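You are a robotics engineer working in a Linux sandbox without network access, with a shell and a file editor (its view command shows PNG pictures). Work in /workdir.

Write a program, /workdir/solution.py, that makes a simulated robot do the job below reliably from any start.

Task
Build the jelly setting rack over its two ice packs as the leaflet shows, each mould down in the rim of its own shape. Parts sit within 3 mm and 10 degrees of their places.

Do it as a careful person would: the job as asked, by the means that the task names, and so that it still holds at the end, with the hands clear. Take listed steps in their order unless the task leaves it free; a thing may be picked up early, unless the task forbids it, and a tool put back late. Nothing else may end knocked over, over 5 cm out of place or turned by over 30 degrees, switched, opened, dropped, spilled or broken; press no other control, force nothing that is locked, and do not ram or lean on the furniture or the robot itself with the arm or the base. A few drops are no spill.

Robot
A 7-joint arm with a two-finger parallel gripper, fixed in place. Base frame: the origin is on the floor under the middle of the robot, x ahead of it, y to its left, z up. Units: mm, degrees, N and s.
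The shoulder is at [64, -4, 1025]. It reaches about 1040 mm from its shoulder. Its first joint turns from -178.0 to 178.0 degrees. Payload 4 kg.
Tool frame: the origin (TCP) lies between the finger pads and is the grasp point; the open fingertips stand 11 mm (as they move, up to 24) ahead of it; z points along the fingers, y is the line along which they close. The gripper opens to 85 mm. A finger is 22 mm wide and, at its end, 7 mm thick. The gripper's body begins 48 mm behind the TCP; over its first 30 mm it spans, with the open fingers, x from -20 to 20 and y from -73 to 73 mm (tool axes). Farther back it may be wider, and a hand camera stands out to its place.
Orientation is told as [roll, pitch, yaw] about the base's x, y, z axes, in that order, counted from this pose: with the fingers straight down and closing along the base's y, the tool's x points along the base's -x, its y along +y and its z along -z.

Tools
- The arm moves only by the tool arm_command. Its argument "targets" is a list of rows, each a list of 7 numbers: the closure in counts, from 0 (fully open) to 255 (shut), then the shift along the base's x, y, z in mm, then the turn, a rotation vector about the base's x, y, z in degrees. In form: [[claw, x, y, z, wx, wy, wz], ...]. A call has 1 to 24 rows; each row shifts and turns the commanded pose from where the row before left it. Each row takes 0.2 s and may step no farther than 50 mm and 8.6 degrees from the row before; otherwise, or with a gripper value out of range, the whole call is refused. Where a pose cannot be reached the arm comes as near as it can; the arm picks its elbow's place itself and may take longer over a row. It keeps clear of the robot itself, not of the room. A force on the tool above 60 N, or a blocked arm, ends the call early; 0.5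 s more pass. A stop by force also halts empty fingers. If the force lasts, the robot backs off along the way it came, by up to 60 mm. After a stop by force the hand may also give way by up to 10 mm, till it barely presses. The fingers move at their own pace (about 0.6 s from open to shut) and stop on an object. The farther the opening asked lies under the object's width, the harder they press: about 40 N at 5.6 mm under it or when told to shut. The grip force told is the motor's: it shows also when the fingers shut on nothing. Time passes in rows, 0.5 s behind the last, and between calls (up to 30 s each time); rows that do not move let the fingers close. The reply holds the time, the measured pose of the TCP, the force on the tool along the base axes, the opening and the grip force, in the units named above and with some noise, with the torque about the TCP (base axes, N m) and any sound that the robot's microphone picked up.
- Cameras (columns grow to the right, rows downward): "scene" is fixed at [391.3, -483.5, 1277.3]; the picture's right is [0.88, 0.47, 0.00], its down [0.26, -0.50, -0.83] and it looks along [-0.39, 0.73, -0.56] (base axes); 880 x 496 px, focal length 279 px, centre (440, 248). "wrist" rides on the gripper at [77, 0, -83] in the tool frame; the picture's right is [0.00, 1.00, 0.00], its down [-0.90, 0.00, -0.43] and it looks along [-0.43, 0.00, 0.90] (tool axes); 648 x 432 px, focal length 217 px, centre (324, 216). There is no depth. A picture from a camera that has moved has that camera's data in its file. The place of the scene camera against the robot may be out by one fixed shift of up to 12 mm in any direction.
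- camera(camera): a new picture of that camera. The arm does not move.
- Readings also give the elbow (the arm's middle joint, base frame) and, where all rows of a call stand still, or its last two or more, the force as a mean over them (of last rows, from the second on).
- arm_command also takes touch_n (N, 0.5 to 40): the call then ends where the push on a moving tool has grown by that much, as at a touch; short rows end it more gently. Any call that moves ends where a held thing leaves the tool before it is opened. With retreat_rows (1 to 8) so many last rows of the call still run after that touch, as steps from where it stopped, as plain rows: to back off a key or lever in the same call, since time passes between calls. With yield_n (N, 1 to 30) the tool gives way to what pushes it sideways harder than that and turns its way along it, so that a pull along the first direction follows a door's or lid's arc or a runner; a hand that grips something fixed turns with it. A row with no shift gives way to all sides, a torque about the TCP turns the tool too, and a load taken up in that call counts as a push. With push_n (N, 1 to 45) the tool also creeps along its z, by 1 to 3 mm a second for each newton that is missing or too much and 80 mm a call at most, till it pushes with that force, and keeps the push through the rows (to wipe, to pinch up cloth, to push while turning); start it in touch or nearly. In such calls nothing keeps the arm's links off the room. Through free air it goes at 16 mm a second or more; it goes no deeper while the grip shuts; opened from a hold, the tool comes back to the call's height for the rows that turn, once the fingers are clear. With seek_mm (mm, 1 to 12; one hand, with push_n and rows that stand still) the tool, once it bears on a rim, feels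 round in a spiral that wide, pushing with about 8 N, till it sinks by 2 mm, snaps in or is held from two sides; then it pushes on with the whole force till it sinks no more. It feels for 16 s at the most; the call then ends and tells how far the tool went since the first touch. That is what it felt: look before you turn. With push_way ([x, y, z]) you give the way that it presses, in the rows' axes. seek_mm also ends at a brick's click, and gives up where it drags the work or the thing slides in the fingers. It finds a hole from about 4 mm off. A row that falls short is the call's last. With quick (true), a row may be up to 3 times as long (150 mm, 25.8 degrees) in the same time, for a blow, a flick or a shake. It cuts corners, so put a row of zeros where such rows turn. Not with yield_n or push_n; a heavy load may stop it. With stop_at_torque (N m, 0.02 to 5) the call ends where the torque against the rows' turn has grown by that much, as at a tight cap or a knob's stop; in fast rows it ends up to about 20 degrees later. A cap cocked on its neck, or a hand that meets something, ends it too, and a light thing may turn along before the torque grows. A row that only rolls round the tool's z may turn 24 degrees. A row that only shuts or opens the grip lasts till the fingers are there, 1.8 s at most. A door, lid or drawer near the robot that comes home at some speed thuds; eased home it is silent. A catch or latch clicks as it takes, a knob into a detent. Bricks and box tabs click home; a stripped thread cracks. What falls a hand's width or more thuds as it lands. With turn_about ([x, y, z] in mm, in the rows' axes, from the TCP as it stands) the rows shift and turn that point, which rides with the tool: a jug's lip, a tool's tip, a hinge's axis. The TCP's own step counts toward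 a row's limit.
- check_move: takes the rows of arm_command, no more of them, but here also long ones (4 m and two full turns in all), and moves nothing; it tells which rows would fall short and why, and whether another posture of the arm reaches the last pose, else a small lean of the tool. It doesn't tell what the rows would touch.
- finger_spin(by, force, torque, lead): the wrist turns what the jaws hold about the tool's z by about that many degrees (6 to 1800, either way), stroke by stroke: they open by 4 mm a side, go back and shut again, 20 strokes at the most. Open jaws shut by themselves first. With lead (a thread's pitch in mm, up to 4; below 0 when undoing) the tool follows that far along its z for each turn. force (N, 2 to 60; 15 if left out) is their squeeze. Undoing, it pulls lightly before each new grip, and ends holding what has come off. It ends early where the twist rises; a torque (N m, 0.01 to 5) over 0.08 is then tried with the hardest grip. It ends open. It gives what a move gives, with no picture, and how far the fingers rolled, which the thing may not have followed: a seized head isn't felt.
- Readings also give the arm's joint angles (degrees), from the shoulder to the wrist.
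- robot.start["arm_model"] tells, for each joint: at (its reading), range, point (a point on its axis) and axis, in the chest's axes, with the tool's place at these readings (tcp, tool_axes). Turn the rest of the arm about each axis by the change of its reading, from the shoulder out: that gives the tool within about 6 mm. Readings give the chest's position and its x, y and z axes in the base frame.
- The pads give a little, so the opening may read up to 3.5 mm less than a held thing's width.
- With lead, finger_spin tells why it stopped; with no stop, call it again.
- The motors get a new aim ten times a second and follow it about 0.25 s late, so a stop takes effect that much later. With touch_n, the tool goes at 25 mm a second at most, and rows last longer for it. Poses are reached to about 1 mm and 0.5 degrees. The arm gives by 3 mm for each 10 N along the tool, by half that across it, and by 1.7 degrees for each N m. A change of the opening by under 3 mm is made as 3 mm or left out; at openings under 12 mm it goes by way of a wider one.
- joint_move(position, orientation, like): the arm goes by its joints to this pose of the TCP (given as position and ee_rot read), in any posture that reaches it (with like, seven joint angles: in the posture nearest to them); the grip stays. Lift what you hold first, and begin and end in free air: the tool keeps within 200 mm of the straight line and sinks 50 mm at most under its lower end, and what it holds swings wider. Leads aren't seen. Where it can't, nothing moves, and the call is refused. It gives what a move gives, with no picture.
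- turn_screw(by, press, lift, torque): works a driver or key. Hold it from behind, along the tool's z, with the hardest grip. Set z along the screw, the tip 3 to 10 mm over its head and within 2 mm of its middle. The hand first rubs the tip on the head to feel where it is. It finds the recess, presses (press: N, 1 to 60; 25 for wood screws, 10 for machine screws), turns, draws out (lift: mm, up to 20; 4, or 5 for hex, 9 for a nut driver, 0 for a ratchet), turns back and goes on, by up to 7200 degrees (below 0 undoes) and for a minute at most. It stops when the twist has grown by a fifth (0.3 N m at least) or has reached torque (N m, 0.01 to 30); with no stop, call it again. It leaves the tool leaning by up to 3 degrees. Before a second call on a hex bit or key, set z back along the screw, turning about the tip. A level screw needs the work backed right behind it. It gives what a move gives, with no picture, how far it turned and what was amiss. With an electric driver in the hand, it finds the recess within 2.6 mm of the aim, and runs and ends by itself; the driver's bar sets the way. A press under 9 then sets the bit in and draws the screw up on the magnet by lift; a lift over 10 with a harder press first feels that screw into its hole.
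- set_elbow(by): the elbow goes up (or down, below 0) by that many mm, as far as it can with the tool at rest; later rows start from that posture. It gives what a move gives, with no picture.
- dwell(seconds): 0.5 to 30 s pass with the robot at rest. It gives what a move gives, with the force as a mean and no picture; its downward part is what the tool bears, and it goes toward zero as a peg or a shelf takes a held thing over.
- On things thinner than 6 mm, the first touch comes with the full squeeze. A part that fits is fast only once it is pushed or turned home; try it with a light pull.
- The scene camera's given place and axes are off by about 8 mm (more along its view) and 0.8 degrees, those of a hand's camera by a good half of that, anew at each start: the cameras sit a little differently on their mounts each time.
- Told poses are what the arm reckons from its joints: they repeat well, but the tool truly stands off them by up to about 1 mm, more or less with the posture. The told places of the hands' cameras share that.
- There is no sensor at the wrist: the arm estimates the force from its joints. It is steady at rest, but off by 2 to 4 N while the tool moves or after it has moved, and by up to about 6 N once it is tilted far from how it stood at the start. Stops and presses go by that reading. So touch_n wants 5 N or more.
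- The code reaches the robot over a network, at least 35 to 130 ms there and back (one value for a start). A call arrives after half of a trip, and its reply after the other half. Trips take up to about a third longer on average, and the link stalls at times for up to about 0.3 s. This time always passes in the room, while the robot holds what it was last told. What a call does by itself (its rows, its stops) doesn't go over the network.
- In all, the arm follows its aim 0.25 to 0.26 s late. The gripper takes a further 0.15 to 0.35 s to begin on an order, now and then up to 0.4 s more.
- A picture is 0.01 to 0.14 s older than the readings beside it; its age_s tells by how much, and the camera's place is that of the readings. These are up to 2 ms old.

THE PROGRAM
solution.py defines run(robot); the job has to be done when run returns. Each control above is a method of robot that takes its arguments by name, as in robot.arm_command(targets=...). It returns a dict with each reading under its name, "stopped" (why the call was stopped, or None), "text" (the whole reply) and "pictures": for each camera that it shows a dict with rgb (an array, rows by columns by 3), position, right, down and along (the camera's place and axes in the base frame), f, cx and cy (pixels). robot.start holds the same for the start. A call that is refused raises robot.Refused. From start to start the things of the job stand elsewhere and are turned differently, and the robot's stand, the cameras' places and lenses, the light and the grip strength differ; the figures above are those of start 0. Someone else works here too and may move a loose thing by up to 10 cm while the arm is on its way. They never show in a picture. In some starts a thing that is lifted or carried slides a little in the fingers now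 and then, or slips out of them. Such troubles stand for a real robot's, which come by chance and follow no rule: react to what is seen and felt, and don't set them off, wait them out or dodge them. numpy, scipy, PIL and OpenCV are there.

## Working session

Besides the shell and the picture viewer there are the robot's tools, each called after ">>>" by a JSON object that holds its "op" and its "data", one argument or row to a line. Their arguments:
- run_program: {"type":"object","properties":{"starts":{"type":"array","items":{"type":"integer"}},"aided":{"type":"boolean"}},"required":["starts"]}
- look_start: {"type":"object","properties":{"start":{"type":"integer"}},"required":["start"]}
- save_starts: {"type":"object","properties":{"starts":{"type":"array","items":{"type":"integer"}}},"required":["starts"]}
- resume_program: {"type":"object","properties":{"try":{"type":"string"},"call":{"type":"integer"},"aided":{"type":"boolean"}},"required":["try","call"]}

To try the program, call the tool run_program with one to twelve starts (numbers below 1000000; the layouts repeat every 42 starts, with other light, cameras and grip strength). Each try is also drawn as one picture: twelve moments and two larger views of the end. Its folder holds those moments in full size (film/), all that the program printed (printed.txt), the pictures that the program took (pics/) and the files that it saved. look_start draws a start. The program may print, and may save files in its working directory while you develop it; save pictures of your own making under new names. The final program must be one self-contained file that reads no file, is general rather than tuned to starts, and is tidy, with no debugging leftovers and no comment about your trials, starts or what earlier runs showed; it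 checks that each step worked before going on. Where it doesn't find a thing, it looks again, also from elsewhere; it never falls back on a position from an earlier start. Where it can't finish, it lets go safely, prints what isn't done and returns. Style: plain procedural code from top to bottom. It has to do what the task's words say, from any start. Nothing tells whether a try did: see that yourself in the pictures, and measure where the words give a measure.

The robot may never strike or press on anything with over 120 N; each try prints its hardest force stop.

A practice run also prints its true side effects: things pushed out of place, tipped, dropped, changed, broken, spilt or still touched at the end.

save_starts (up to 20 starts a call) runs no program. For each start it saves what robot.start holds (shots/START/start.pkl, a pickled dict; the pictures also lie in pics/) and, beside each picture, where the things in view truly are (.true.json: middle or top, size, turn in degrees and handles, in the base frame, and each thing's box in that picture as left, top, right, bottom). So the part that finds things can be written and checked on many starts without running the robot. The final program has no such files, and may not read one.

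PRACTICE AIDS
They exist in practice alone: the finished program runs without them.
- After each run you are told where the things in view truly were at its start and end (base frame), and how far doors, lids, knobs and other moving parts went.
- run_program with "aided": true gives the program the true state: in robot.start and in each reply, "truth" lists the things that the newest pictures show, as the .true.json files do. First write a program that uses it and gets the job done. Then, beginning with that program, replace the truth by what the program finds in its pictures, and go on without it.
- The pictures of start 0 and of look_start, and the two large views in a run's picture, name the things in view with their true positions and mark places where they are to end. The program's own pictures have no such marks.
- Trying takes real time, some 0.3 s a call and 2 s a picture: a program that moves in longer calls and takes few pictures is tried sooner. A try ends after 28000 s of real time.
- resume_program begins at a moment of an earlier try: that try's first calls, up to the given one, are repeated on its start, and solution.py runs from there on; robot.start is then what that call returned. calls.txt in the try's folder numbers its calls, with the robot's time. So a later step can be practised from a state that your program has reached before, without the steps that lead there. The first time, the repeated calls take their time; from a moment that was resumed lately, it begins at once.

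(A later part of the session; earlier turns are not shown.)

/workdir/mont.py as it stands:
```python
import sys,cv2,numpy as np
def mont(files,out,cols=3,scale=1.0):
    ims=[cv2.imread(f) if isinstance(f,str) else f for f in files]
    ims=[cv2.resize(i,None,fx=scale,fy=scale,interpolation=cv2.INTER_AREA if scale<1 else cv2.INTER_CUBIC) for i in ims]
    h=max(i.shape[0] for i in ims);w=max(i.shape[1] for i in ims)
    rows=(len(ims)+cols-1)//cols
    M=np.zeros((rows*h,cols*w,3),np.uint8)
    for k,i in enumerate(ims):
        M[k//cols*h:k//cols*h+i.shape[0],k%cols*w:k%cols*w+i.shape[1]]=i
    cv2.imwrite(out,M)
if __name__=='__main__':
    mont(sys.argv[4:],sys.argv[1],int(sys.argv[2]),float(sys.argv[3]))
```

```bash
cd /workdir && ./lg.sh 014_start17 014_start18 | cut -c1-220; ls runs/014_start18
```

```text
== 014_start17
  DROPS {'pack': 'lift', 'teal deck': 'lift', 'white deck': 'lift', 'square': 'lift', 'post': 'lift', 'leaf': 'lift'}
  INJECTED pack lift (380.2 336.6 779.1 y90.7 t0.0)
  Setback: the hand was stopped on its way up.
  The pack has slipped out of the fingers.
  fallen pack (380.9 336.7 743.1 y91.3 t0.1) 0.97
  fallen pack (380.9 336.7 743.2 y91.3 t0.1) 0.97
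  fallen pack (380.9 336.7 743.2 y91.3 t0.1) 0.97
  SEARCH pack (380.8 336.8 742.9 y91.4 t0.1) q 0.97
  INJECTED white deck lift (399.6 644.1 781.2 y86.3 t0.1)
  Setback: the hand was stopped on its way up.
  The white deck has slipped out of the fingers.
  fallen white deck (400.9 644.2 743.7 y86.9 t0.1) 0.68
  fallen white deck (400.9 644.2 743.7 y86.9 t0.1) 0.69
  SEARCH white deck (400.6 644.2 743.5 y86.9 t0.0) q 0.69
  held white deck firm [-0.4 0.4 -0.2 | 0.0 -0.3 -0.2] q 0.56 slid [-0.4 0.5 -0.3 | 0.1 -0.3 -0.2] q 0.57 27 || mould deck [-0.4 0.1 -0.3] yaw 1 tilt 0 mine 0.4 27
  INJECTED leaf lift (489.7 -67.5 782.9 y120.0 t0.0)
  Setback: the hand was stopped on its way up.
  The leaf has slipped out of the fingers.
  fallen leaf (490.9 -66.6 743.3 y125.8 t0.0) 0.98
  fallen leaf (490.6 -70.8 747.7 y121.1 t8.6) 0.62
  fallen leaf (491.1 -66.5 743.3 y125.8 t0.7) 0.98
  SEARCH leaf (491.0 -66.5 743.1 y125.8 t0.0) q 0.98
  INJECTED post lift (402.1 222.8 793.3 y-0.0 t0.0)
  Setback: the hand was stopped on its way up.
  The post has slipped out of the fingers.
  fallen post (401.7 222.5 753.5 y-0.1 t0.0) 0.86
  fallen post (401.8 222.4 753.5 y-0.1 t0.2) 0.85
  fallen post (401.2 222.6 745.8 y-0.1 t4.0) 0.67
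  fallen post (496.2 229.7 752.3 y-0.0 t0.0) 0.58
  fallen post (504.2 231.9 757.7 y-0.5 t11.9) 0.60
  fallen post (498.1 231.4 748.5 y-0.0 t0.0) 0.59
  fallen post (402.3 216.0 765.9 y0.1 t0.7) 0.61
  fallen post (503.9 231.8 758.1 y-0.5 t11.8) 0.57
  fallen lying post (487.6 129.1 837.7 y0.1 t0.0) 0.41
  fallen lying post (528.4 127.0 813.0 y0.1 t0.0) 0.46
  fallen lying post (432.9 153.2 794.0 y0.3 t1.7) 0.44
  fallen lying post (437.6 153.1 794.1 y0.5 t2.3) 0.46
  fallen lying post (525.5 127.3 815.3 y-179.8 t1.1) 0.46
  fallen lying post (530.2 125.7 798.0 y180.0 t0.0) 0.41
  SEARCH post (401.5 222.5 753.3 y-0.1 t0.0) q 0.86
  nearby post (401.4 264.8 753.3 y-0.0 t0.0) -> (503.1 253.6 753.3 y-0.0 t0.0) q 0.55
  INJECTED teal deck lift (555.6 634.2 780.0 y86.3 t0.1)
  Setback: the hand was stopped on its way up.
  The teal deck has slipped out of the fingers.
  fallen teal deck (556.4 634.1 743.6 y86.2 t0.0) 0.83
  fallen teal deck (556.4 634.1 743.6 y86.2 t0.1) 0.83
  fallen teal deck (556.4 634.1 743.6 y86.2 t0.1) 0.82
  SEARCH teal deck (556.6 634.1 743.5 y86.2 t0.0) q 0.83
  INJECTED square lift (564.8 7.5 773.4 y-0.1 t0.0)
  Setback: the hand was stopped on its way up.
  The square has slipped out of the fingers.
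  fallen square (566.6 7.3 743.6 y-0.5 t0.0) 0.98
  fallen square (566.8 7.2 743.5 y89.5 t0.5) 0.98
  SEARCH square (566.9 7.3 743.2 y-0.5 t0.0) q 0.98
  The rack is built.
  real seconds 917.7108187675476 cpu 205.648079806 sim None
== 014_start18
  DROPS {'square': 'lift', 'white deck': 'lift', 'leaf': 'lift', 'teal deck': 'lift', 'pack': 'lift', 'post': 'lift'}
  INJECTED pack lift (551.8 240.9 774.1 y84.9 t0.1)
  Setback: the hand was stopped on its way up.
  The pack has slipped out of the fingers.
  fallen pack (552.0 239.9 743.1 y85.1 t0.1) 0.97
  fallen pack (552.0 239.9 743.1 y85.1 t0.1) 0.97
  fallen pack (551.9 239.9 743.3 y85.1 t0.1) 0.97
  SEARCH pack (551.8 240.3 743.6 y85.2 t0.1) q 0.97
  INJECTED white deck lift (540.5 522.9 785.7 y89.0 t0.0)
  Setback: the hand was stopped on its way up.
  The white deck has slipped out of the fingers.
  fallen white deck (541.1 522.3 743.7 y89.1 t0.3) 0.71
  fallen white deck (541.1 522.3 743.7 y89.1 t0.3) 0.71
  SEARCH white deck (541.1 522.3 743.9 y89.1 t0.0) q 0.71
  INJECTED leaf lift (637.5 -181.0 767.5 y122.4 t0.1)
  Setback: the hand was stopped on its way up.
  The leaf has slipped out of the fingers.
  fallen leaf (637.5 -181.6 743.2 y127.3 t0.0) 0.97
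  fallen leaf (637.1 -179.3 748.2 y128.0 t0.0) 0.55
  SEARCH leaf (637.5 -181.7 743.5 y127.4 t0.0) q 0.97
  Setback: the leaf can't be set down as it is held.
  fallen leaf (636.2 -181.6 743.5 y127.6 t0.0) 0.97
  fallen leaf (637.6 -177.9 748.1 y126.4 t6.4) 0.51
  SEARCH leaf (636.2 -181.6 743.6 y127.6 t0.0) q 0.97
  Setback: the leaf can't be set down as it is held.
  fallen leaf (636.3 -181.4 743.5 y129.6 t0.0) 0.97
  fallen leaf (637.5 -177.7 748.2 y128.3 t6.3) 0.48
  SEARCH leaf (636.3 -181.5 743.1 y129.7 t0.0) q 0.97
  Setback: the leaf can't be set down as it is held.
  fallen leaf (635.7 -180.8 743.6 y131.9 t0.0) 0.97
  fallen leaf (630.6 -180.1 749.1 y138.2 t11.3) 0.54
  SEARCH leaf (636.1 -180.9 743.0 y131.9 t0.0) q 0.97
  nearby leaf (636.1 -180.9 743.0 y131.9 t0.0) -> (623.2 -178.8 743.0 y132.7 t0.0) q 0.95
  nearby leaf (623.2 -178.8 743.0 y132.7 t0.0) -> (559.9 -166.9 743.0 y139.3 t0.0) q 0.85
  Setback: the leaf can't be set down as it is held.
  fallen leaf (562.1 -170.9 743.3 y126.9 t0.0) 0.98
  fallen leaf (562.1 -168.7 748.7 y128.1 t0.0) 0.54
  SEARCH leaf (562.1 -170.8 743.2 y126.8 t0.0) q 0.98
  Setback: the leaf can't be set down as it is held.
  fallen leaf (562.4 -171.3 743.4 y128.9 t0.0) 0.97
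  fallen leaf (563.4 -167.6 748.0 y127.4 t5.7) 0.48
  SEARCH leaf (562.3 -171.4 743.6 y128.8 t0.0) q 0.97
  held heart firm [0.4 -0.4 1.3 | 0.0 0.7 1.4] q 0.89 slid [0.4 -0.4 1.3 | 0.0 0.7 1.4] q 0.89 85 || deep heart mould [-0.5 -1.2 3.5] yaw -2 tilt 0 mine 0.1 85
  INJECTED post lift (523.1 128.8 797.0 y-0.1 t0.1)
  Setback: the hand was stopped on its way up.
  The post has slipped out of the fingers.
  fallen post (521.7 130.3 753.3 y-0.2 t0.9) 0.89
  fallen post (522.0 129.8 753.5 y-0.1 t0.0) 0.87
  fallen post (520.7 123.4 767.5 y0.1 t0.7) 0.51
  fallen post (521.5 130.4 748.8 y-0.1 t2.9) 0.71
  fallen post (518.2 134.0 765.7 y0.1 t0.2) 0.48
  fallen post (601.9 38.4 759.7 y0.8 t14.2) 0.46
  fallen lying post (559.1 225.4 841.2 y85.1 t0.0) 0.53
  fallen lying post (603.7 243.7 777.8 y88.8 t11.3) 0.45
  fallen lying post (643.2 28.3 822.0 y-175.7 t12.2) 0.51
  fallen lying post (647.1 23.3 808.5 y2.5 t0.0) 0.44
  SEARCH post (521.9 129.7 753.1 y-0.3 t0.0) q 0.89
  INJECTED teal deck lift (697.0 519.4 776.9 y89.0 t0.1)
  Setback: the hand was stopped on its way up.
  The teal deck has slipped out of the fingers.
  fallen teal deck (696.8 520.4 743.9 y89.3 t0.1) 0.85
  fallen teal deck (696.8 520.4 743.9 y89.4 t0.2) 0.85
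  fallen teal deck (696.7 520.4 744.2 y89.4 t0.4) 0.83
  SEARCH teal deck (697.0 520.6 743.7 y89.3 t0.1) q 0.85
  INJECTED square lift (710.2 -103.2 772.9 y2.6 t0.1)
  Setback: the hand was stopped on its way up.
  The square has slipped out of the fingers.
  fallen square (710.2 -103.1 743.7 y1.5 t0.0) 0.98
  fallen square (710.3 -103.1 743.7 y91.5 t0.3) 0.98
  SEARCH square (710.2 -103.1 743.6 y91.5 t0.0) q 0.98
  gripped left 1.6 width 37.6
  held square firm [0.1 1.4 0.9 | 0.0 0.4 0.1] q 0.89 slid [0.1 1.4 0.9 | 0.0 0.4 0.1] q 0.89 147 || deep square mould [-1.9 0.7 2.1] yaw -0 tilt 0 mine 0.2 147
  The rack is built.
  real seconds 1088.5050208568573 cpu 232.175206224 sim None
calls.txt
film
film.png
log.txt
meta.pkl
pics
printed.txt
solution.py
```

```bash
cd /workdir && grep -n "" runs/014_start18/log.txt | sed -n '/INJECTED leaf/,/STEP heart/p' | grep -v fallen | cut -c1-200 | head -120
```

```text
151:INJECTED leaf lift (637.5 -181.0 767.5 y122.4 t0.1)
152:Setback: the hand was stopped on its way up.
153:The leaf has slipped out of the fingers.
154:    travel [583.6 -75.  847.7] [-42.  18.   0.] reach 468 miss 1.0 [-1.5, 34.6, 0.0, 102.2, 22.9, 31.7, -59.2]
155:    travel [ 532.7 -237.4  847.7] [ 8. 18.  0.] reach 468 miss 1.1 [-58.3, 41.0, -38.6, 101.4, 25.9, 31.7, 17.5]
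158:    travel [583.7 -75.5 850.5] [-42.  18.   0.] reach 469 miss 0.7 [-1.7, 34.1, 0.0, 102.4, 22.2, 31.4, -58.7]
159:    travel [ 532.7 -237.9  850.5] [ 8. 18.  0.] reach 469 miss 0.4 [-58.2, 40.7, -38.3, 101.3, 25.0, 32.0, 18.0]
160:  SEARCH leaf (637.5 -181.7 743.5 y127.4 t0.0) q 0.97
161:STEP leaf (777.4 139.0 771.4 y-69.5 t0.0)
162:  plan leaf cost 3.1 width 32.2 slack 14.0
163:    travel [ 634.4 -177.7  819.6] [-53.  20.  -0.] reach 526 miss 0.2 [-7.5, 43.9, 4.9, 89.8, 18.4, 32.8, -56.3]
164:    refit leaf (637.5 -181.7 743.5 y127.4 t0.0) -> (637.7 -181.8 743.6 y127.2 t0.0) q 0.95 [44]
165:    refit leaf (712.5 -178.0 743.4 y122.6 t0.0) -> (712.6 -178.2 743.5 y122.6 t0.0) q 0.95 [44]
166:    refit square (709.2 -103.2 743.4 y2.6 t0.0) -> (709.4 -103.1 743.4 y2.5 t0.0) q 0.95 [44]
167:    refit hexagon (787.7 -174.8 743.4 y3.0 t0.0) -> (787.9 -174.9 743.3 y2.6 t0.0) q 0.95 [44]
168:    gripped left 0.7 width 31.6
169:    travel [775.5 144.1 825. ] [-70.  20.  -0.] reach 728 miss 1.8 [21.3, 74.8, 11.6, 18.3, 8.9, 86.3, -88.4]
170:    TRUE deep leaf mould [-2.6  0.7  3.2] yaw -30 tilt 0 mine 0.3 45
171:    held leaf firm [0.2 0.1 0.2 | 0.0 0.3 1.7] q 0.74 slid [-1.3 0.8 3.1 | 0.6 0.1 -0.1] q 0.90 45
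172:    refit white deck (750.4 202.3 768.4 y80.5 t0.0) -> (750.4 202.6 768.0 y80.6 t0.1) q 0.77 [45]
173:Setback: the leaf can't be set down as it is held.
174:    travel [ 634.7 -177.3  800.1] [-53.  20.  -0.] reach 524 miss 1.3 [-6.5, 45.9, 6.5, 90.1, 17.7, 30.6, -57.2]
175:    REPLY 388.7 stopped in row 11: the force on the tool changed by as much as was asked; the commanded pose now lies on the row's line, as far along as the tool got [-0.8, 1.6, 0.9] 31.6 []
176:    travel [583.3 -76.  847.7] [-43.  18.   0.] reach 468 miss 0.6 [1.2, 34.4, 4.1, 102.5, 18.5, 30.6, -55.4]
177:    travel [ 532.  -238.3  847.7] [ 7. 18.  0.] reach 468 miss 0.5 [-57.9, 40.7, -37.3, 101.4, 23.4, 31.5, 19.5]
180:    travel [582.5 -75.4 850.8] [-42.  18.   0.] reach 468 miss 0.4 [1.4, 34.2, 4.2, 102.2, 18.4, 31.5, -55.4]
181:    travel [ 531.3 -237.8  850.8] [ 8. 18.  0.] reach 468 miss 0.7 [-57.8, 40.3, -37.3, 101.4, 23.0, 31.9, 19.9]
182:  SEARCH leaf (636.2 -181.6 743.6 y127.6 t0.0) q 0.97
183:STEP leaf (777.4 139.3 771.4 y-69.4 t0.0)
184:  plan leaf cost 3.1 width 32.2 slack 14.0
185:    travel [ 633.1 -177.5  819.6] [-52.  20.  -0.] reach 524 miss 0.6 [-5.8, 43.8, 7.9, 90.4, 14.5, 31.8, -52.9]
186:    refit leaf (636.2 -181.6 743.6 y127.6 t0.0) -> (636.3 -181.2 743.6 y127.5 t0.0) q 0.95 [50]
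187:    refit leaf (712.5 -178.0 743.4 y122.6 t0.0) -> (712.6 -177.8 743.6 y122.6 t0.0) q 0.95 [50]
188:    refit square (709.2 -103.2 743.4 y2.6 t0.0) -> (709.4 -102.8 743.5 y2.6 t0.0) q 0.95 [50]
189:    refit hexagon (787.7 -174.8 743.4 y3.0 t0.0) -> (787.9 -174.4 743.4 y2.6 t0.0) q 0.95 [50]
190:    gripped left -0.2 width 31.6
191:    travel [775.5 144.3 824.9] [-70.  20.   0.] reach 727 miss 3.8 [21.8, 74.8, 14.9, 18.2, 5.7, 86.3, -88.0]
192:    TRUE deep leaf mould [-1.2  1.   2.5] yaw -30 tilt 0 mine 0.4 51
193:    held leaf firm [-0.1 0.2 0.5 | 0.0 0.5 0.2] q 0.42 slid [0.1 1.1 2.5 | 0.4 0.1 -0.0] q 0.88 51
194:    refit white deck (750.4 202.6 768.4 y80.6 t0.0) -> (750.2 202.2 768.0 y80.6 t0.0) q 0.77 [51]
195:Setback: the leaf can't be set down as it is held.
196:    travel [ 633.4 -176.8  800. ] [-53.  20.   0.] reach 522 miss 1.0 [-5.0, 45.8, 9.0, 90.8, 14.1, 29.6, -53.8]
197:    REPLY 438.1 stopped in row 12: the force on the tool changed by as much as was asked; the commanded pose now lies on the row's line, as far along as the tool got [-1.2, 0.4, 0.5] 31.2 []
198:    travel [583.1 -76.6 847.7] [-43.  18.   0.] reach 468 miss 0.3 [2.6, 34.4, 6.7, 102.6, 15.0, 30.1, -52.0]
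199:    travel [ 531.6 -238.8  847.7] [ 7. 18.  0.] reach 468 miss 0.7 [-56.2, 39.7, -34.4, 101.8, 20.5, 30.3, 22.0]
202:    travel [582.5 -75.3 850.7] [-42.  18.   0.] reach 468 miss 0.7 [3.0, 34.0, 6.8, 102.6, 14.7, 30.6, -52.1]
203:    travel [ 531.4 -237.7  850.7] [ 8. 18.  0.] reach 468 miss 0.5 [-56.1, 39.3, -34.4, 101.6, 19.9, 31.0, 22.3]
204:  SEARCH leaf (636.3 -181.5 743.1 y129.7 t0.0) q 0.97
205:STEP leaf (777.2 138.9 771.4 y-69.4 t0.0)
206:  plan leaf cost 3.0 width 32.2 slack 14.0
207:    travel [ 632.1 -176.4  819.3] [-50.  25.  -0.] reach 500 miss 0.3 [2.6, 43.4, 18.3, 96.1, 9.9, 23.2, -49.8]
208:    refit leaf (636.3 -181.5 743.1 y129.7 t0.0) -> (636.4 -181.2 743.3 y129.5 t0.0) q 0.95 [56]
209:    refit leaf (712.5 -178.0 743.4 y122.6 t0.0) -> (712.8 -177.9 743.6 y122.6 t0.0) q 0.95 [56]
210:    refit square (709.2 -103.2 743.4 y2.6 t0.0) -> (709.6 -102.8 743.5 y2.6 t0.0) q 0.95 [56]
211:    refit hexagon (787.7 -174.8 743.4 y3.0 t0.0) -> (788.2 -174.5 743.3 y2.6 t0.0) q 0.95 [56]
212:    gripped left 0.4 width 31.6
213:    travel [774.9 145.  825. ] [-69.  25.  -0.] reach 726 miss 3.0 [25.7, 75.1, 25.6, 20.4, 0.6, 84.9, -88.3]
214:    TRUE deep leaf mould [ 0.3  0.9 -1.8] yaw -28 tilt 1 mine 0.5 57
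215:    held leaf firm [-0.4 0.6 0.2 | 0.0 0.2 0.2] q 0.66 slid [0.9 1.1 -2.5 | 0.3 0.2 -2.0] q 0.82 57
216:    refit white deck (750.2 202.2 768.4 y80.6 t0.0) -> (750.0 202.4 767.9 y80.6 t0.1) q 0.84 [57]
217:Setback: the leaf can't be set down as it is held.
218:    travel [ 632.3 -176.2  799.7] [-51.  25.  -0.] reach 499 miss 0.4 [2.9, 45.6, 18.7, 96.4, 9.5, 21.0, -50.6]
219:    REPLY 484.9 stopped in row 12: the force on the tool changed by as much as was asked; the commanded pose now lies on the row's line, as far along as the tool got [-1.3, -1.6, 1.8] 31.2 []
220:    travel [582.  -75.3 847.7] [-42.  18.   0.] reach 467 miss 0.5 [7.2, 34.7, 13.0, 102.7, 7.9, 30.0, -46.2]
221:    travel [ 530.8 -237.6  847.7] [ 8. 18.  0.] reach 467 miss 0.7 [-52.7, 38.1, -28.8, 102.0, 12.5, 29.5, 28.7]
224:    travel [581.9 -74.7 850.9] [-42.  18.   0.] reach 467 miss 0.5 [6.8, 34.2, 12.3, 102.9, 8.9, 30.0, -47.1]
225:    travel [ 530.9 -237.1  850.9] [ 8. 18.  0.] reach 467 miss 0.8 [-53.5, 37.9, -29.7, 101.9, 12.5, 30.2, 29.1]
226:  SEARCH leaf (636.1 -180.9 743.0 y131.9 t0.0) q 0.97
227:STEP leaf (777.0 139.1 771.4 y-69.4 t0.0)
228:  plan leaf cost 3.0 width 32.2 slack 14.0
229:    travel [ 632.6 -177.1  819.1] [-48.  20.  -0.] reach 519 miss 0.8 [-2.4, 43.8, 14.3, 91.4, 4.2, 29.8, -40.2]
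230:    refit leaf (636.1 -180.9 743.0 y131.9 t0.0) -> (635.4 -181.0 743.0 y133.0 t0.0) q -0.22 [62]
231:    nearby leaf (636.1 -180.9 743.0 y131.9 t0.0) -> (623.2 -178.8 743.0 y132.7 t0.0) q 0.95
232:    refit leaf (712.5 -178.0 743.4 y122.6 t0.0) -> (712.7 -178.0 743.6 y122.5 t0.0) q 0.95 [62]
233:    refit square (709.2 -103.2 743.4 y2.6 t0.0) -> (709.4 -102.9 743.5 y2.6 t0.0) q 0.95 [62]
234:  plan leaf cost 2.7 width 32.2 slack 14.0
235:    travel [ 619.7 -175.   819.1] [-47.  20.  -0.] reach 505 miss 0.4 [-2.5, 42.3, 14.1, 94.8, 4.6, 27.6, -39.3]
236:    refit leaf (623.2 -178.8 743.0 y132.7 t0.0) -> (622.8 -178.3 743.0 y134.4 t0.0) q -0.26 [63]
237:    nearby leaf (623.2 -178.8 743.0 y132.7 t0.0) -> (559.9 -166.9 743.0 y139.3 t0.0) q 0.85
238:    refit leaf (712.5 -178.0 743.4 y122.6 t0.0) -> (712.8 -177.9 743.5 y122.6 t0.0) q 0.95 [63]
239:  plan leaf cost 2.7 width 32.2 slack 14.0
240:    travel [ 556.  -163.5  819.1] [-41.  20.  -0.] reach 435 miss 0.8 [-4.7, 35.7, 11.9, 109.7, 7.0, 17.0, -33.9]
241:    refit leaf (559.9 -166.9 743.0 y139.3 t0.0) -> (562.9 -170.2 743.2 y126.3 t0.0) q 0.95 [64]
242:    refit heart (633.6 -31.5 743.4 y2.6 t0.0) -> (633.9 -31.3 743.4 y2.5 t0.0) q 0.91 [64]
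243:    refit leaf (712.5 -178.0 743.4 y122.6 t0.0) -> (712.9 -177.9 743.3 y122.5 t0.0) q 0.95 [64]
244:    refit hexagon (634.3 -106.5 743.4 y2.3 t0.0) -> (634.5 -106.2 743.4 y2.6 t0.0) q 0.95 [64]
245:  plan leaf cost 2.7 width 32.2 slack 14.0
246:    travel [ 559.9 -166.1  819.1] [-54.  20.  -0.] reach 453 miss 1.2 [2.4, 37.9, 19.5, 106.3, 3.4, 22.3, -44.7]
247:    refit leaf (562.9 -170.2 743.0 y126.3 t0.0) -> (562.9 -170.2 743.2 y126.2 t0.0) q 0.95 [65]
248:    refit heart (633.6 -31.5 743.4 y2.6 t0.0) -> (633.9 -31.1 743.4 y2.4 t0.0) q 0.68 [65]
249:    refit leaf (712.5 -178.0 743.4 y122.6 t0.0) -> (713.0 -177.9 743.3 y122.7 t0.0) q 0.95 [65]
250:    refit hexagon (634.3 -106.5 743.4 y2.3 t0.0) -> (634.6 -106.1 743.4 y2.4 t0.0) q 0.95 [65]
251:    gripped left -0.3 width 31.2
252:Setback: the leaf can't be set down as it is held.
253:    travel [ 559.5 -166.3  799. ] [-54.  20.  -0.] reach 450 miss 1.0 [3.1, 40.6, 20.2, 106.6, 2.7, 20.0, -45.4]
254:    REPLY 532.9 stopped in row 12: the force on the tool changed by as much as was asked; the commanded pose now lies on the row's line, as far along as the tool got [-2.3, -1.0, 0.6] 31.2 []
255:    travel [511.2 -63.1 847.7] [-44.  18.   0.] reach 400 miss 0.8 [15.3, 28.6, 20.7, 116.5, 5.5, 23.0, -46.5]
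256:    travel [ 456.5 -224.3  847.7] [ 6. 18.  0.] reach 400 miss 0.5 [-60.7, 32.2, -31.5, 115.4, 11.1, 22.8, 31.5]
259:    travel [510.8 -63.5 850.6] [-44.  18.   0.] reach 400 miss 0.6 [15.5, 28.2, 20.9, 116.6, 4.9, 23.2, -46.0]
260:    travel [ 455.9 -224.7  850.6] [ 6. 18.  0.] reach 400 miss 0.4 [-59.8, 31.4, -30.3, 115.4, 9.6, 22.9, 32.9]
261:  SEARCH leaf (562.1 -170.8 743.2 y126.8 t0.0) q 0.98
262:STEP leaf (777.0 139.1 771.4 y-69.4 t0.0)
263:  plan leaf cost 3.0 width 32.2 slack 14.0
264:    travel [ 559.  -166.7  819.3] [-53.  20.  -0.] reach 451 miss 0.5 [3.4, 38.0, 21.3, 106.5, -0.4, 21.9, -40.7]
265:    refit leaf (562.1 -170.8 743.2 y126.8 t0.0) -> (562.2 -170.8 743.4 y126.9 t0.0) q 0.95 [70]
266:    refit heart (633.6 -31.5 743.4 y2.6 t0.0) -> (634.0 -31.2 743.5 y2.7 t0.0) q 0.69 [70]
267:    refit leaf (712.5 -178.0 743.4 y122.6 t0.0) -> (713.2 -177.9 743.3 y122.7 t0.0) q 0.95 [70]
268:    refit hexagon (634.3 -106.5 743.4 y2.3 t0.0) -> (634.7 -106.2 743.4 y2.7 t0.0) q 0.95 [70]
269:    gripped left -0.4 width 31.6
270:    travel [775.2 143.9 824.4] [-69.  20.   0.] reach 725 miss 3.3 [24.0, 74.6, 30.2, 20.1, -9.3, 85.3, -84.6]
271:    TRUE deep leaf mould [-1.6  1.2  2. ] yaw -30 tilt 1 mine 0.3 71
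272:    held leaf firm [0.6 0.4 -0.3 | -0.0 -0.4 1.4] q 0.72 slid [0.2 0.9 1.2 | 0.4 -0.1 -0.1] q 0.85 71
273:    refit white deck (750.0 202.4 768.4 y80.6 t0.0) -> (749.9 202.3 767.9 y80.6 t0.1) q 0.80 [71]
274:Setback: the leaf can't be set down as it is held.
275:    travel [ 559.  -166.8  799.2] [-53.  20.   0.] reach 447 miss 0.6 [3.6, 40.4, 21.4, 107.2, -1.4, 19.3, -40.9]
276:    REPLY 582.2 stopped in row 12: the force on the tool changed by as much as was asked; the commanded pose now lies on the row's line, as far along as the tool got [-0.1, 0.3, 1.6] 31.2 []
277:    travel [511.4 -64.6 847.7] [-44.  18.   0.] reach 400 miss 0.4 [17.1, 29.1, 23.4, 116.5, 2.1, 23.0, -43.6]
278:    travel [ 456.2 -225.6  847.7] [ 6. 18.  0.] reach 400 miss 0.5 [-59.3, 31.6, -29.3, 115.3, 7.7, 22.9, 34.8]
281:    travel [511.2 -63.9 850.7] [-44.  18.   0.] reach 401 miss 0.5 [16.9, 28.5, 23.1, 116.5, 2.2, 23.3, -43.5]
282:    travel [ 456.3 -225.   850.7] [ 6. 18.  0.] reach 401 miss 0.6 [-58.9, 31.2, -28.8, 115.0, 7.1, 23.5, 35.5]
```

```bash
cd /workdir && grep -n "" runs/014_start16/log.txt | sed -n '/nearby heart/,$p' | grep -v fallen | cut -c1-200 | head -90; cat show.py
```

```text
203:    nearby heart (618.3 -90.2 742.7 y5.0 t0.0) -> (717.2 -102.0 742.7 y9.9 t0.0) q 0.91
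204:    refit triangle (547.0 -171.6 742.7 y4.7 t0.0) -> (547.0 -171.5 742.7 y4.9 t0.0) q 0.95 [52]
205:    refit hexagon (622.0 -165.2 742.7 y4.7 t0.0) -> (621.7 -165.2 742.7 y4.8 t0.0) q 0.95 [52]
206:    gripped left 0.2 width 37.5
207:    travel [725.1 243.9 822. ] [-38.   5.   0.] reach 702 miss 2.1 [17.7, 67.3, -16.5, 34.8, 20.2, 76.7, -66.1]
208:    TRUE deep heart mould [-0.2 -0.4 -0.6] yaw 1 tilt 0 mine 0.4 53
209:    held heart firm [-0.4 -0.4 0.1 | 0.1 -0.2 -1.2] q 0.92 slid [-0.4 -0.4 0.1 | 0.1 -0.2 -1.2] q 0.92 53
210:    refit white deck (692.5 178.8 767.7 y96.6 t0.0) -> (692.2 178.5 768.9 y96.7 t0.1) q 0.83 [53]
211:    lowered left -0.2 [-0.1 -0.1 -0.2] [ 0.  -0.3  0.1]
212:    travel [673.8 181.1 853.6] [-39.   5.   0.] reach 638 miss 0.4 [10.7, 53.7, -18.0, 60.0, 20.8, 66.1, -68.8]
213:    refit white deck (692.2 178.5 767.7 y96.7 t0.0) -> (692.0 178.7 767.5 y96.7 t0.1) q 0.87 [54, 55]
214:  CHECK heart [ 0.4 -0.5 -0.4] turn 0.3 tilt 0.0 q 0.95 54
215:STEP heart (660.8 116.7 770.7 y-173.3 t0.0)
216:  plan heart cost 1.1 width 36.4 slack 14.0
217:    travel [ 715.8 -101.2  816.8] [-80.   5.   0.] reach 663 miss 0.3 [-9.7, 60.0, -8.2, 51.3, 12.7, 68.2, -78.9]
218:    refit heart (717.2 -102.0 742.7 y9.9 t0.0) -> (717.1 -101.9 742.7 y9.9 t0.0) q 0.93 [56]
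219:    refit square (696.6 -158.9 742.7 y4.9 t0.0) -> (696.7 -158.9 742.8 y4.9 t0.0) q 0.95 [56]
220:    refit square (771.4 -152.7 742.7 y5.0 t0.0) -> (771.2 -152.5 742.8 y4.9 t0.0) q 0.95 [56]
221:    refit hexagon (622.0 -165.2 742.7 y4.7 t0.0) -> (621.6 -165.2 742.6 y4.9 t0.0) q 0.95 [56]
222:    REPLY 442.9 stopped in row 8: the force on the tool changed by as much as was asked; the commanded pose now lies on the row's line, as far along as the tool got [-2.5, -0.1, 1.1] 50.4 []
223:Setback: the fingers came down on something at the heart.
224:    travel [648.   -5.1 846.9] [-34.  18.   0.] reach 524 miss 0.8 [-1.7, 41.2, -12.0, 90.0, 32.2, 39.7, -63.9]
225:    travel [ 621.9 -173.3  846.9] [16. 18.  0.] reach 524 miss 0.9 [-48.7, 49.4, -45.2, 88.9, 34.9, 40.8, 11.5]
228:    travel [648.1  -5.3 850.3] [-34.  18.   0.] reach 525 miss 0.2 [-2.8, 40.9, -13.1, 89.8, 31.7, 40.1, -62.5]
229:    travel [ 621.9 -173.5  850.3] [16. 18.  0.] reach 525 miss 0.3 [-48.5, 48.7, -44.9, 89.2, 34.7, 40.7, 11.1]
230:  SEARCH heart (717.3 -102.1 742.6 y9.7 t0.0) q 0.96
231:STEP heart (660.8 116.7 770.7 y-173.3 t0.0)
232:  plan heart cost 1.7 width 39.0 slack 14.0
233:    travel [ 720.6 -103.   816.4] [-125.    5.   -0.] reach 688 miss 0.4 [-7.1, 64.2, -0.7, 41.2, 5.2, 77.2, -119.7]
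234:    refit heart (717.3 -102.1 742.6 y9.7 t0.0) -> (717.1 -102.3 742.5 y9.7 t0.0) q 0.95 [61]
235:    refit square (696.6 -158.9 742.7 y4.9 t0.0) -> (696.5 -159.2 742.7 y4.8 t0.0) q 0.95 [61]
236:    refit square (771.4 -152.7 742.7 y5.0 t0.0) -> (771.3 -152.9 742.4 y4.7 t0.0) q 0.95 [61]
237:    refit triangle (765.1 -77.8 742.7 y4.9 t0.0) -> (765.8 -78.3 742.5 y4.7 t0.0) q 0.95 [61]
238:    refit hexagon (622.0 -165.2 742.7 y4.7 t0.0) -> (622.0 -165.5 742.5 y4.9 t0.0) q 0.95 [61]
239:    refit hexagon (777.8 -227.4 742.7 y4.8 t0.0) -> (777.7 -227.7 742.3 y4.7 t0.0) q 0.94 [61]
240:    gripped left -0.5 width 38.4
241:    travel [657.1 117.3 821.2] [52.  5. -0.] reach 597 miss 0.8 [-10.0, 57.2, -42.0, 71.1, 36.8, 60.8, 18.3]
242:    TRUE deep heart mould [-1.1 -0.2 -0.2] yaw -1 tilt 0 mine 0.1 62
243:    held heart firm [-0.5 -0.0 0.3 | -0.0 -0.2 0.4] q 0.92 slid [-0.5 -0.0 0.3 | -0.0 -0.2 0.4] q 0.92 62
244:    refit white deck (692.0 178.7 767.7 y96.7 t0.0) -> (691.8 178.7 767.5 y96.8 t0.0) q 0.94 [62]
245:    lowered left -0.6 [ 0.2 -0.3 -0.6] [ 0.3 -0.4 -0.1]
246:    travel [594.4 166.8 853.1] [52.  5. -0.] reach 552 miss 0.4 [-7.6, 49.3, -43.5, 82.6, 35.5, 57.2, 9.8]
247:    refit white deck (691.8 178.7 767.7 y96.8 t0.0) -> (692.2 178.9 767.3 y96.9 t0.0) q 0.94 [63, 64]
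248:  CHECK heart [ 0.2  0.5 -0.7] turn -0.6 tilt 0.0 q 0.95 63
249:STEP post (735.1 282.7 777.7 y96.9 t0.0)
250:  plan post cost 0.2 width 18.0 slack 14.0
251:    travel [495.9 109.  842.3] [60. 10.  0.] reach 431 miss 1.0 [-24.4, 41.2, -50.3, 108.6, 37.6, 40.7, 15.7]
252:    refit post (496.7 110.5 752.7 y-0.1 t0.0) -> (497.0 111.0 752.8 y-4.1 t0.0) q 0.65 [65]
253:    refit post (536.9 112.7 752.7 y-0.1 t0.0) -> (536.8 113.0 752.9 y-0.1 t0.0) q 0.81 [65]
254:    refit post (538.9 70.7 752.7 y-0.1 t0.0) -> (538.9 71.0 752.8 y-0.1 t0.0) q 0.84 [65]
255:    gripped left -0.5 width 17.9
256:INJECTED post lift (496.2 111.3 780.3 y-0.1 t0.5)
257:Setback: the hand was stopped on its way up.
258:The post has slipped out of the fingers.
259:    travel [394.6 173.2 847.5] [-11.  18.   0.] reach 329 miss 0.4 [35.5, 21.7, -3.7, 129.3, 43.1, 22.6, -88.8]
260:    travel [436.7   8.3 847.5] [39. 18.  0.] reach 329 miss 0.4 [-50.8, 34.1, -56.3, 128.1, 44.4, 22.9, 2.1]
265:    travel [457.9 -89.2 896.7] [-70.   8.   0.] reach 425 miss 0.5 [-22.1, 23.0, -19.2, 110.5, 20.1, 46.0, -78.9]
266:    travel [ 605.3 -110.   881.9] [ 0. 25.  0.] reach 450 miss 0.6 [-40.8, 36.2, -38.3, 105.2, 41.1, 24.6, -22.0]
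267:    travel [455.   23.9 892.5] [75. 12.  0.] reach 417 miss 0.9 [-52.2, 44.9, -74.7, 111.5, 41.5, 54.0, 35.5]
268:    travel [594.  195.2 885.3] [-35.  20.   0.] reach 537 miss 1.0 [18.1, 39.7, -19.3, 86.7, 39.0, 53.8, -90.7]
269:    travel [499.4 257.  900.3] [115.   5.   0.] reach 540 miss 0.8 [-6.8, 54.1, -69.4, 84.6, 46.9, 73.7, 50.0]
270:    travel [592.  392.5 880.2] [15. 28.  0.] reach 544 miss 0.9 [27.6, 44.0, -25.1, 84.9, 52.0, 38.8, -65.1]
271:    travel [412.3 611.  894.5] [-20.  10.   0.] reach 720 miss 0.8 [60.5, 67.4, -22.9, 22.9, 31.1, 91.2, -88.9]
272:    travel [622.6 589.9 881.9] [60. 25.  0.] reach 702 miss 0.7 [34.1, 68.7, -42.9, 33.6, 37.7, 60.8, 4.2]
286:    travel [530.1 231.3 863.7] [-8. 18.  0.] reach 468 miss 1.4 [21.3, 34.0, -17.0, 101.6, 36.4, 37.8, -70.4]
287:    travel [579.4  68.3 863.7] [42. 18.  0.] reach 468 miss 0.5 [-31.1, 43.3, -50.5, 101.7, 37.6, 36.6, 7.6]
288:  SEARCH lying post (635.1 174.0 756.5 y96.7 t0.0) q 0.80
289:STEP post (735.1 282.7 777.7 y96.9 t0.0)
290:  plan post cost 0.2 width 18.0 slack 14.0
291:    travel [497.5  67.8 842.3] [30. 10.  0.] reach 412 miss 0.7 [-22.9, 35.6, -41.5, 112.6, 36.0, 34.6, -10.0]
292:    refit post (499.0 68.6 752.7 y-0.1 t0.0) -> (499.1 68.7 752.8 y7.9 t0.0) q 0.63 [78]
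293:    refit post (536.9 112.7 752.7 y-0.1 t0.0) -> (536.6 112.6 752.7 y-0.1 t0.0) q 0.83 [78]
294:    refit post (538.9 70.7 752.7 y-0.1 t0.0) -> (538.9 70.9 752.9 y-0.1 t0.1) q 0.90 [78]
295:    gripped left -0.3 width 17.7
296:    travel [733.4 281.5 844. ] [37. 10. -0.] reach 688 miss 1.6 [10.6, 66.7, -39.6, 40.8, 36.3, 70.4, 1.5]
297:    TRUE deep heart mould [-41.6  26.5  28.2] yaw -0 tilt 0 mine 0.3 79
298:    held post firm [-0.1 0.2 0.3 | -0.2 0.1 -0.3] q 0.79 slid [-0.1 0.2 0.3 | -0.2 0.1 -0.3] q 0.79 79
299:    refit white deck (692.2 178.9 767.7 y96.9 t0.0) -> (692.4 178.8 767.9 y96.8 t0.0) q 0.61 [79]
300:    lowered left -0.2 [ 0.   0.  -0.2] [0.3 0.2 0.4]
301:    travel [686.2 345.9 876.4] [37. 10.  0.] reach 681 miss 0.4 [16.4, 62.7, -39.7, 43.5, 36.1, 72.3, -6.4]
302:    refit white deck (692.4 178.8 767.7 y96.8 t0.0) -> (692.6 179.2 767.9 y96.7 t0.0) q 0.84 [80, 81]
303:  CHECK post [0.4 0.2 0.3] turn 0.0 tilt 2.9 q 0.76 80
304:STEP post (758.6 88.3 777.7 y96.7 t0.0)
305:  plan post cost 0.1 width 18.0 slack 14.0
306:    travel [536.5 112.  841.6] [60.  5.  0.] reach 488 miss 0.3 [-19.0, 46.3, -49.7, 97.0, 39.8, 51.8, 14.9]
307:    refit post (536.9 112.7 752.7 y-0.1 t0.0) -> (537.0 112.7 752.8 y-0.1 t0.0) q 0.59 [82]
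308:    nearby post (536.9 112.7 752.7 y-0.1 t0.0) -> (636.9 91.8 752.7 y-0.0 t0.0) q 0.68
309:    gripped left 0.1 width 17.9
310:    travel [758.4  87.9 843.6] [67.  5. -0.] reach 702 miss 1.2 [-4.9, 70.2, -46.0, 33.3, 38.9, 82.4, 48.6]
311:    TRUE deep leaf mould [ 22.  -34.5  38.2] yaw 0 tilt 0 mine 0.3 83
from off import *
V=load(sys.argv[1]); ims=[]
box=tuple(map(int,sys.argv[3].split(','))) if len(sys.argv)>3 else (0,0,648,432)
s=float(sys.argv[4]) if len(sys.argv)>4 else 1
for i in map(int,sys.argv[2].split(',')): ims.append(overlay(V[i],[],box,s))
mont(ims,'view/a.png',int(sys.argv[5]) if len(sys.argv)>5 else 2,1)
```

```bash
cd /workdir && grep -n "" runs/014_start19/log.txt | sed -n '/INJECTED post/,$p' | grep -v fallen | cut -c1-260 | awk 'NR<=8 || (NR>52 && NR<100)'
```

```text
239:INJECTED post lift (480.3 127.7 779.9 y-0.1 t0.2)
240:Setback: the hand was stopped on its way up.
241:The post has slipped out of the fingers.
242:    travel [376.1 185.  847.5] [-8. 18.  0.] reach 320 miss 0.7 [36.4, 21.0, -6.3, 130.5, 43.7, 23.1, -90.0]
243:    REPLY 510.2 stopped in row 17: the held thing left the tool; the commanded pose is now the measured one [-1.5, 1.3, -1.8] 0.0 []
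244:Setback: the hand was stopped on its way.
245:    travel [376.1 185.  847.5] [-8. 18.  0.] reach 320 miss 0.9 [29.1, 21.9, -15.8, 130.6, 51.7, 25.5, -98.2]
246:    travel [425.6  22.1 847.5] [42. 18.  0.] reach 320 miss 0.9 [-52.2, 35.6, -61.0, 129.5, 49.3, 24.7, -1.9]
318:    refit post (519.6 169.5 753.3 y-0.1 t0.0) -> (518.2 169.2 753.4 y-8.1 t0.0) q 0.51 [82]
319:    nearby post (519.6 169.5 753.3 y-0.1 t0.0) -> (633.6 128.3 753.3 y0.0 t0.0) q 0.58
320:    gripped left -0.3 width 18.0
321:    travel [648.8 306.4 843. ] [28. -0.  0.] reach 676 miss 1.2 [14.6, 64.4, -40.3, 46.4, 36.4, 78.2, -15.2]
322:    TRUE deep leaf mould [-3.5 43.9 36.1] yaw 0 tilt 0 mine 0.3 83
323:    held post firm [-0.2 -0.5 -0.1 | -0.1 0.2 0.0] q 0.69 slid [-0.2 -0.4 -0.1 | 0.2 0.5 -0.0] q 0.77 83
324:    refit white deck (701.0 206.9 768.3 y88.1 t0.0) -> (701.3 206.5 768.3 y88.2 t0.0) q 0.91 [83]
325:    lowered left -0.0 [-0.2 -0.1 -0. ] [0.2 0.  0.2]
326:    travel [611.3 376.7 874.9] [28. -0.  0.] reach 689 miss 0.5 [23.0, 63.8, -40.4, 40.6, 35.6, 84.1, -19.7]
327:    refit white deck (701.3 206.5 768.3 y88.2 t0.0) -> (701.2 206.3 767.9 y88.1 t0.0) q 0.90 [84, 85]
328:  CHECK post [-0.1 -0.2 -0.4] turn 0.0 tilt 0.5 q 0.82 84
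329:STEP post (643.0 110.2 778.3 y88.1 t0.0)
330:  plan lying post cost 1.5 width 18.0 slack 14.0
331:    travel [433.8 -12.9 809.5] [101. -25.  -0.] reach 373 miss 0.3 [-13.2, 43.5, -45.4, 120.0, 67.1, 60.6, 22.6]
332:    refit lying post (435.5 -21.6 741.5 y100.9 t0.0) -> (436.2 -24.6 741.4 y100.4 t0.0) q 0.76 [86]
333:  plan lying post cost 1.3 width 18.0 slack 14.0
334:    travel [434.6 -15.9 809.5] [100. -25.  -0.] reach 374 miss 0.8 [-13.4, 43.7, -45.2, 119.5, 66.9, 61.1, 23.5]
335:    refit lying post (436.2 -24.6 741.5 y100.4 t0.0) -> (436.3 -24.5 741.4 y100.4 t0.0) q 0.75 [87]
336:    REPLY 706.8 stopped in row 5: the force on the tool changed by as much as was asked; the commanded pose now lies on the row's line, as far along as the tool got [-1.9, 0.7, 1.9] 32.3 []
337:Setback: the fingers came down on something at the lying post.
338:    travel [372.9  73.1 847.5] [-29.  18.   0.] reach 284 miss 0.8 [21.7, 17.8, -6.9, 137.4, 50.3, 22.6, -103.3]
339:    travel [ 360.8 -113.   847.5] [21. 18.  0.] reach 284 miss 0.7 [-81.0, 31.9, -62.4, 136.4, 48.1, 20.7, 2.8]
348:    travel [371.7  75.6 848.4] [-28.  18.   0.] reach 283 miss 1.0 [21.6, 17.1, -7.2, 137.7, 50.4, 22.3, -103.4]
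349:    travel [ 360.9 -111.1  848.4] [22. 18.  0.] reach 283 miss 0.7 [-80.1, 31.2, -61.8, 136.5, 46.9, 20.3, 3.7]
350:  SEARCH lying post (435.4 -21.8 741.3 y100.7 t0.0) q 0.88
351:STEP post (643.0 110.2 778.3 y88.1 t0.0)
352:  plan lying post cost 1.7 width 18.0 slack 14.0
353:    travel [437.5 -32.5 809.2] [-79. -30.   0.] reach 449 miss 0.4 [-48.3, 47.7, -36.6, 105.5, 0.0, 48.4, -61.1]
354:    refit lying post (435.4 -21.8 741.3 y100.7 t0.0) -> (435.3 -21.4 741.0 y101.1 t0.0) q 0.75 [92]
355:    refit triangle (512.9 -96.1 743.3 y0.5 t0.0) -> (513.0 -96.1 742.9 y0.5 t0.0) q 0.95 [92]
356:    REPLY 748.4 stopped in row 6: the force on the tool changed by as much as was asked; the commanded pose now lies on the row's line, as far along as the tool got [-1.9, -0.6, 0.0] 32.3 []
357:Setback: the fingers came down on something at the lying post.
358:    travel [371.9  76.2 847.5] [-28.  18.   0.] reach 283 miss 0.4 [13.4, 18.6, -17.8, 136.9, 54.7, 25.8, -108.4]
359:    travel [ 361.3 -111.1  847.5] [22. 18.  0.] reach 283 miss 0.3 [-82.4, 33.9, -65.5, 136.1, 51.2, 22.7, 0.0]
367:    travel [371.3  75.7 849.2] [-28.  18.   0.] reach 283 miss 0.7 [14.9, 17.8, -15.9, 137.4, 54.5, 25.1, -108.2]
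368:    travel [ 360.5 -110.9  849.2] [22. 18.  0.] reach 283 miss 0.5 [-82.0, 32.9, -64.9, 136.3, 50.1, 22.3, 0.4]
369:  SEARCH lying post (435.5 -21.8 741.3 y100.8 t0.0) q 0.89
370:STEP post (643.0 110.2 778.3 y88.1 t0.0)
371:  plan lying post cost 2.3 width 18.0 slack 9.0
372:    travel [437.1 -30.5 809.3] [-79. -25.   0.] reach 437 miss 0.4 [-46.6, 45.5, -37.9, 107.9, 5.2, 45.1, -68.0]
373:    refit lying post (435.5 -21.8 741.3 y100.8 t0.0) -> (435.3 -20.1 741.0 y100.8 t0.0) q 0.75 [97]
374:    refit triangle (512.9 -96.1 743.3 y0.5 t0.0) -> (513.1 -95.8 743.1 y0.4 t0.0) q 0.95 [97]
375:    REPLY 787.4 stopped in row 5: the force on the tool changed by as much as was asked; the commanded pose now lies on the row's line, as far along as the tool got [-0.9, -0.7, 1.1] 27.5 []
376:Setback: the fingers came down on something at the lying post.
377:    travel [371.6  77.3 847.5] [-28.  18.   0.] reach 283 miss 0.4 [12.5, 18.7, -19.3, 137.2, 56.7, 26.2, -110.2]
378:    travel [ 361.6 -110.1  847.5] [22. 18.  0.] reach 283 miss 0.3 [-82.6, 34.5, -66.1, 136.0, 52.1, 23.2, -1.3]
391:    travel [371.6  75.8 848.7] [-28.  18.   0.] reach 283 miss 0.6 [12.3, 18.4, -18.9, 136.9, 54.9, 26.1, -108.5]
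```

```bash
cd /workdir && python3 show.py 014_start16 56,59 && cp view/a.png view/b.png; cat off.py | head -60
```

```text
import pickle,sys,glob,time,json
import numpy as np
np.set_printoptions(suppress=True,linewidth=200,precision=2)
exec(''.join(open(f).read() for f in sorted(glob.glob('/workdir/src/[0-9]_*.py'))))
from mont import mont
def oldview(r):
    p=r['pictures']['wrist']
    l,_,rr=np.linalg.svd(np.stack([p['right'],p['down'],p['along']],1)); told=frame(p['position'],l@rr)
    s,c=np.sin(np.radians(25.53)),np.cos(np.radians(25.53))
    nom=frame(CAMERA_IN_TOOL,np.array([[0,1,0],[-c,0,-s],[-s,0,c]]).T)
    return dict(rgb=p['rgb'].astype(np.float32)/255*state['balance'],told=told,camera=told@state['mount'],f=p['f'],centre=np.array([p['cx'],p['cy']])-.5,tool=told@np.linalg.inv(nom),opening=r['state']['gripper_width'] if 'state' in r else 85)
def load(run,raw=False):
    d=glob.glob('/workdir/runs/'+run)[0]
    m=pickle.load(open(d+'/meta.pkl','rb'))
    files=[f for f in sorted(glob.glob(d+'/pics/*_wrist.png'),key=lambda f:int(f.split('/')[-1].split('_')[0])) if not f.endswith('/000_wrist.png')]
    assert len(files)==len(m['views']),(len(files),len(m['views']))
    state.clear()
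    if raw: state.update(balance=np.ones(3,np.float32),mount=np.eye(4),counter=740,things=[])
    else: state.update(m['state'])
    for v,f in zip(m['views'],files):
        v['file']=f; v['rgb']=cv2.imread(f)[:,:,::-1].astype(np.float32)/255*state['balance']
        if raw: v['camera']=v['told']
    return m['views']
def overlay(view,items,box=None,s=3):
    im=np.clip(view['rgb'][:,:,::-1]*255,0,255).astype(np.uint8)
    x0,y0,x1,y1=box or (0,0,648,432)
    im=cv2.resize(im[y0:y1,x0:x1],None,fx=s,fy=s,interpolation=cv2.INTER_CUBIC)
    for th,w in items:
        e=visible_edges(view,th,w)
        for q in project(view,apply(w,e['points'])):
            cv2.circle(im,tuple(np.rint(((q-[x0,y0]+.5)*s-.5)*16).astype(int)),14,(0,0,255) if th['kind'] not in('heart','hexagon') else (0,255,0),-1,cv2.LINE_AA,4)
    return im
def sp(w): return '(%.1f %.1f %.1f y%.1f t%.1f)'%(*w[:3,3],yaw_of(w),tilt_of(w))
state.update(balance=np.ones(3,np.float32),mount=np.eye(4),counter=740,things=[],bumps=[])
def calibrated(s):
    v=load(f'006_start{s}',True); st,cams=pickle.load(open('/workdir/cal_all.pkl','rb'))[s]
    state.update(st); state['things']=[]; state['bumps']=[]
    for x,c in zip(v,cams): x['camera']=c; x['rgb']*=state['balance']
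    return v
def truth(s):
    T=json.load(open(glob.glob(f'/workdir/shots/{s}/pics/*scene.true.json')[0]))['things']
    return [(x['name'].replace('deep ','').replace(' mould',''),np.array(x['centre']),x['yaw']) for x in T]
def rel(a, b): return "[%.1f %.1f %.1f | %.1f %.1f %.1f]" % (*(state["tool"][:3,:3].T @ (b[:3,3]-a[:3,3])), *(state["tool"][:3,:3].T @ turn_between(a, b)))
def ov(view,th,w,box,s):
    im=overlay(view,[],box,s)
    e=visible_edges(view,th,w); a=agreement(view,e,w)
    for q,g in zip(project(view,apply(w,e['points'])),a):
        cv2.circle(im,tuple(np.rint(((q-box[:2]+.5)*s-.5)*16).astype(int)),24,(255,100,0) if g>.4 else (0,0,255),-1,cv2.LINE_AA,4)
    return im

def restore(v):
    ths=[{'kind':k,'on':o,'pose':p.copy()} for k,o,p in v['things']]
    for t in ths:
        if isinstance(t['on'],int): t['on']=ths[t['on']]
    state.update(things=ths,tool=v['tool'],opening=v['opening'])

def jobs():
    (pan,), (white,), (teal,) = (things_of(kind) for kind in ("pan", "white deck", "teal deck"))
    J=[("pack",pan,pose(x,y,PAN_FLOOR)) for x,y in POCKETS]+[("white deck",pan,pose(z=LEDGE)),("teal deck",white,pose(z=SOCKET+POST))]
    J+=[("post",white,pose(x,y,SOCKET)) for x,y in SOCKETS]
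```

```bash
cd /workdir && python3 show.py 014_start19 86,92,88,89
```

```text
(no output)
```

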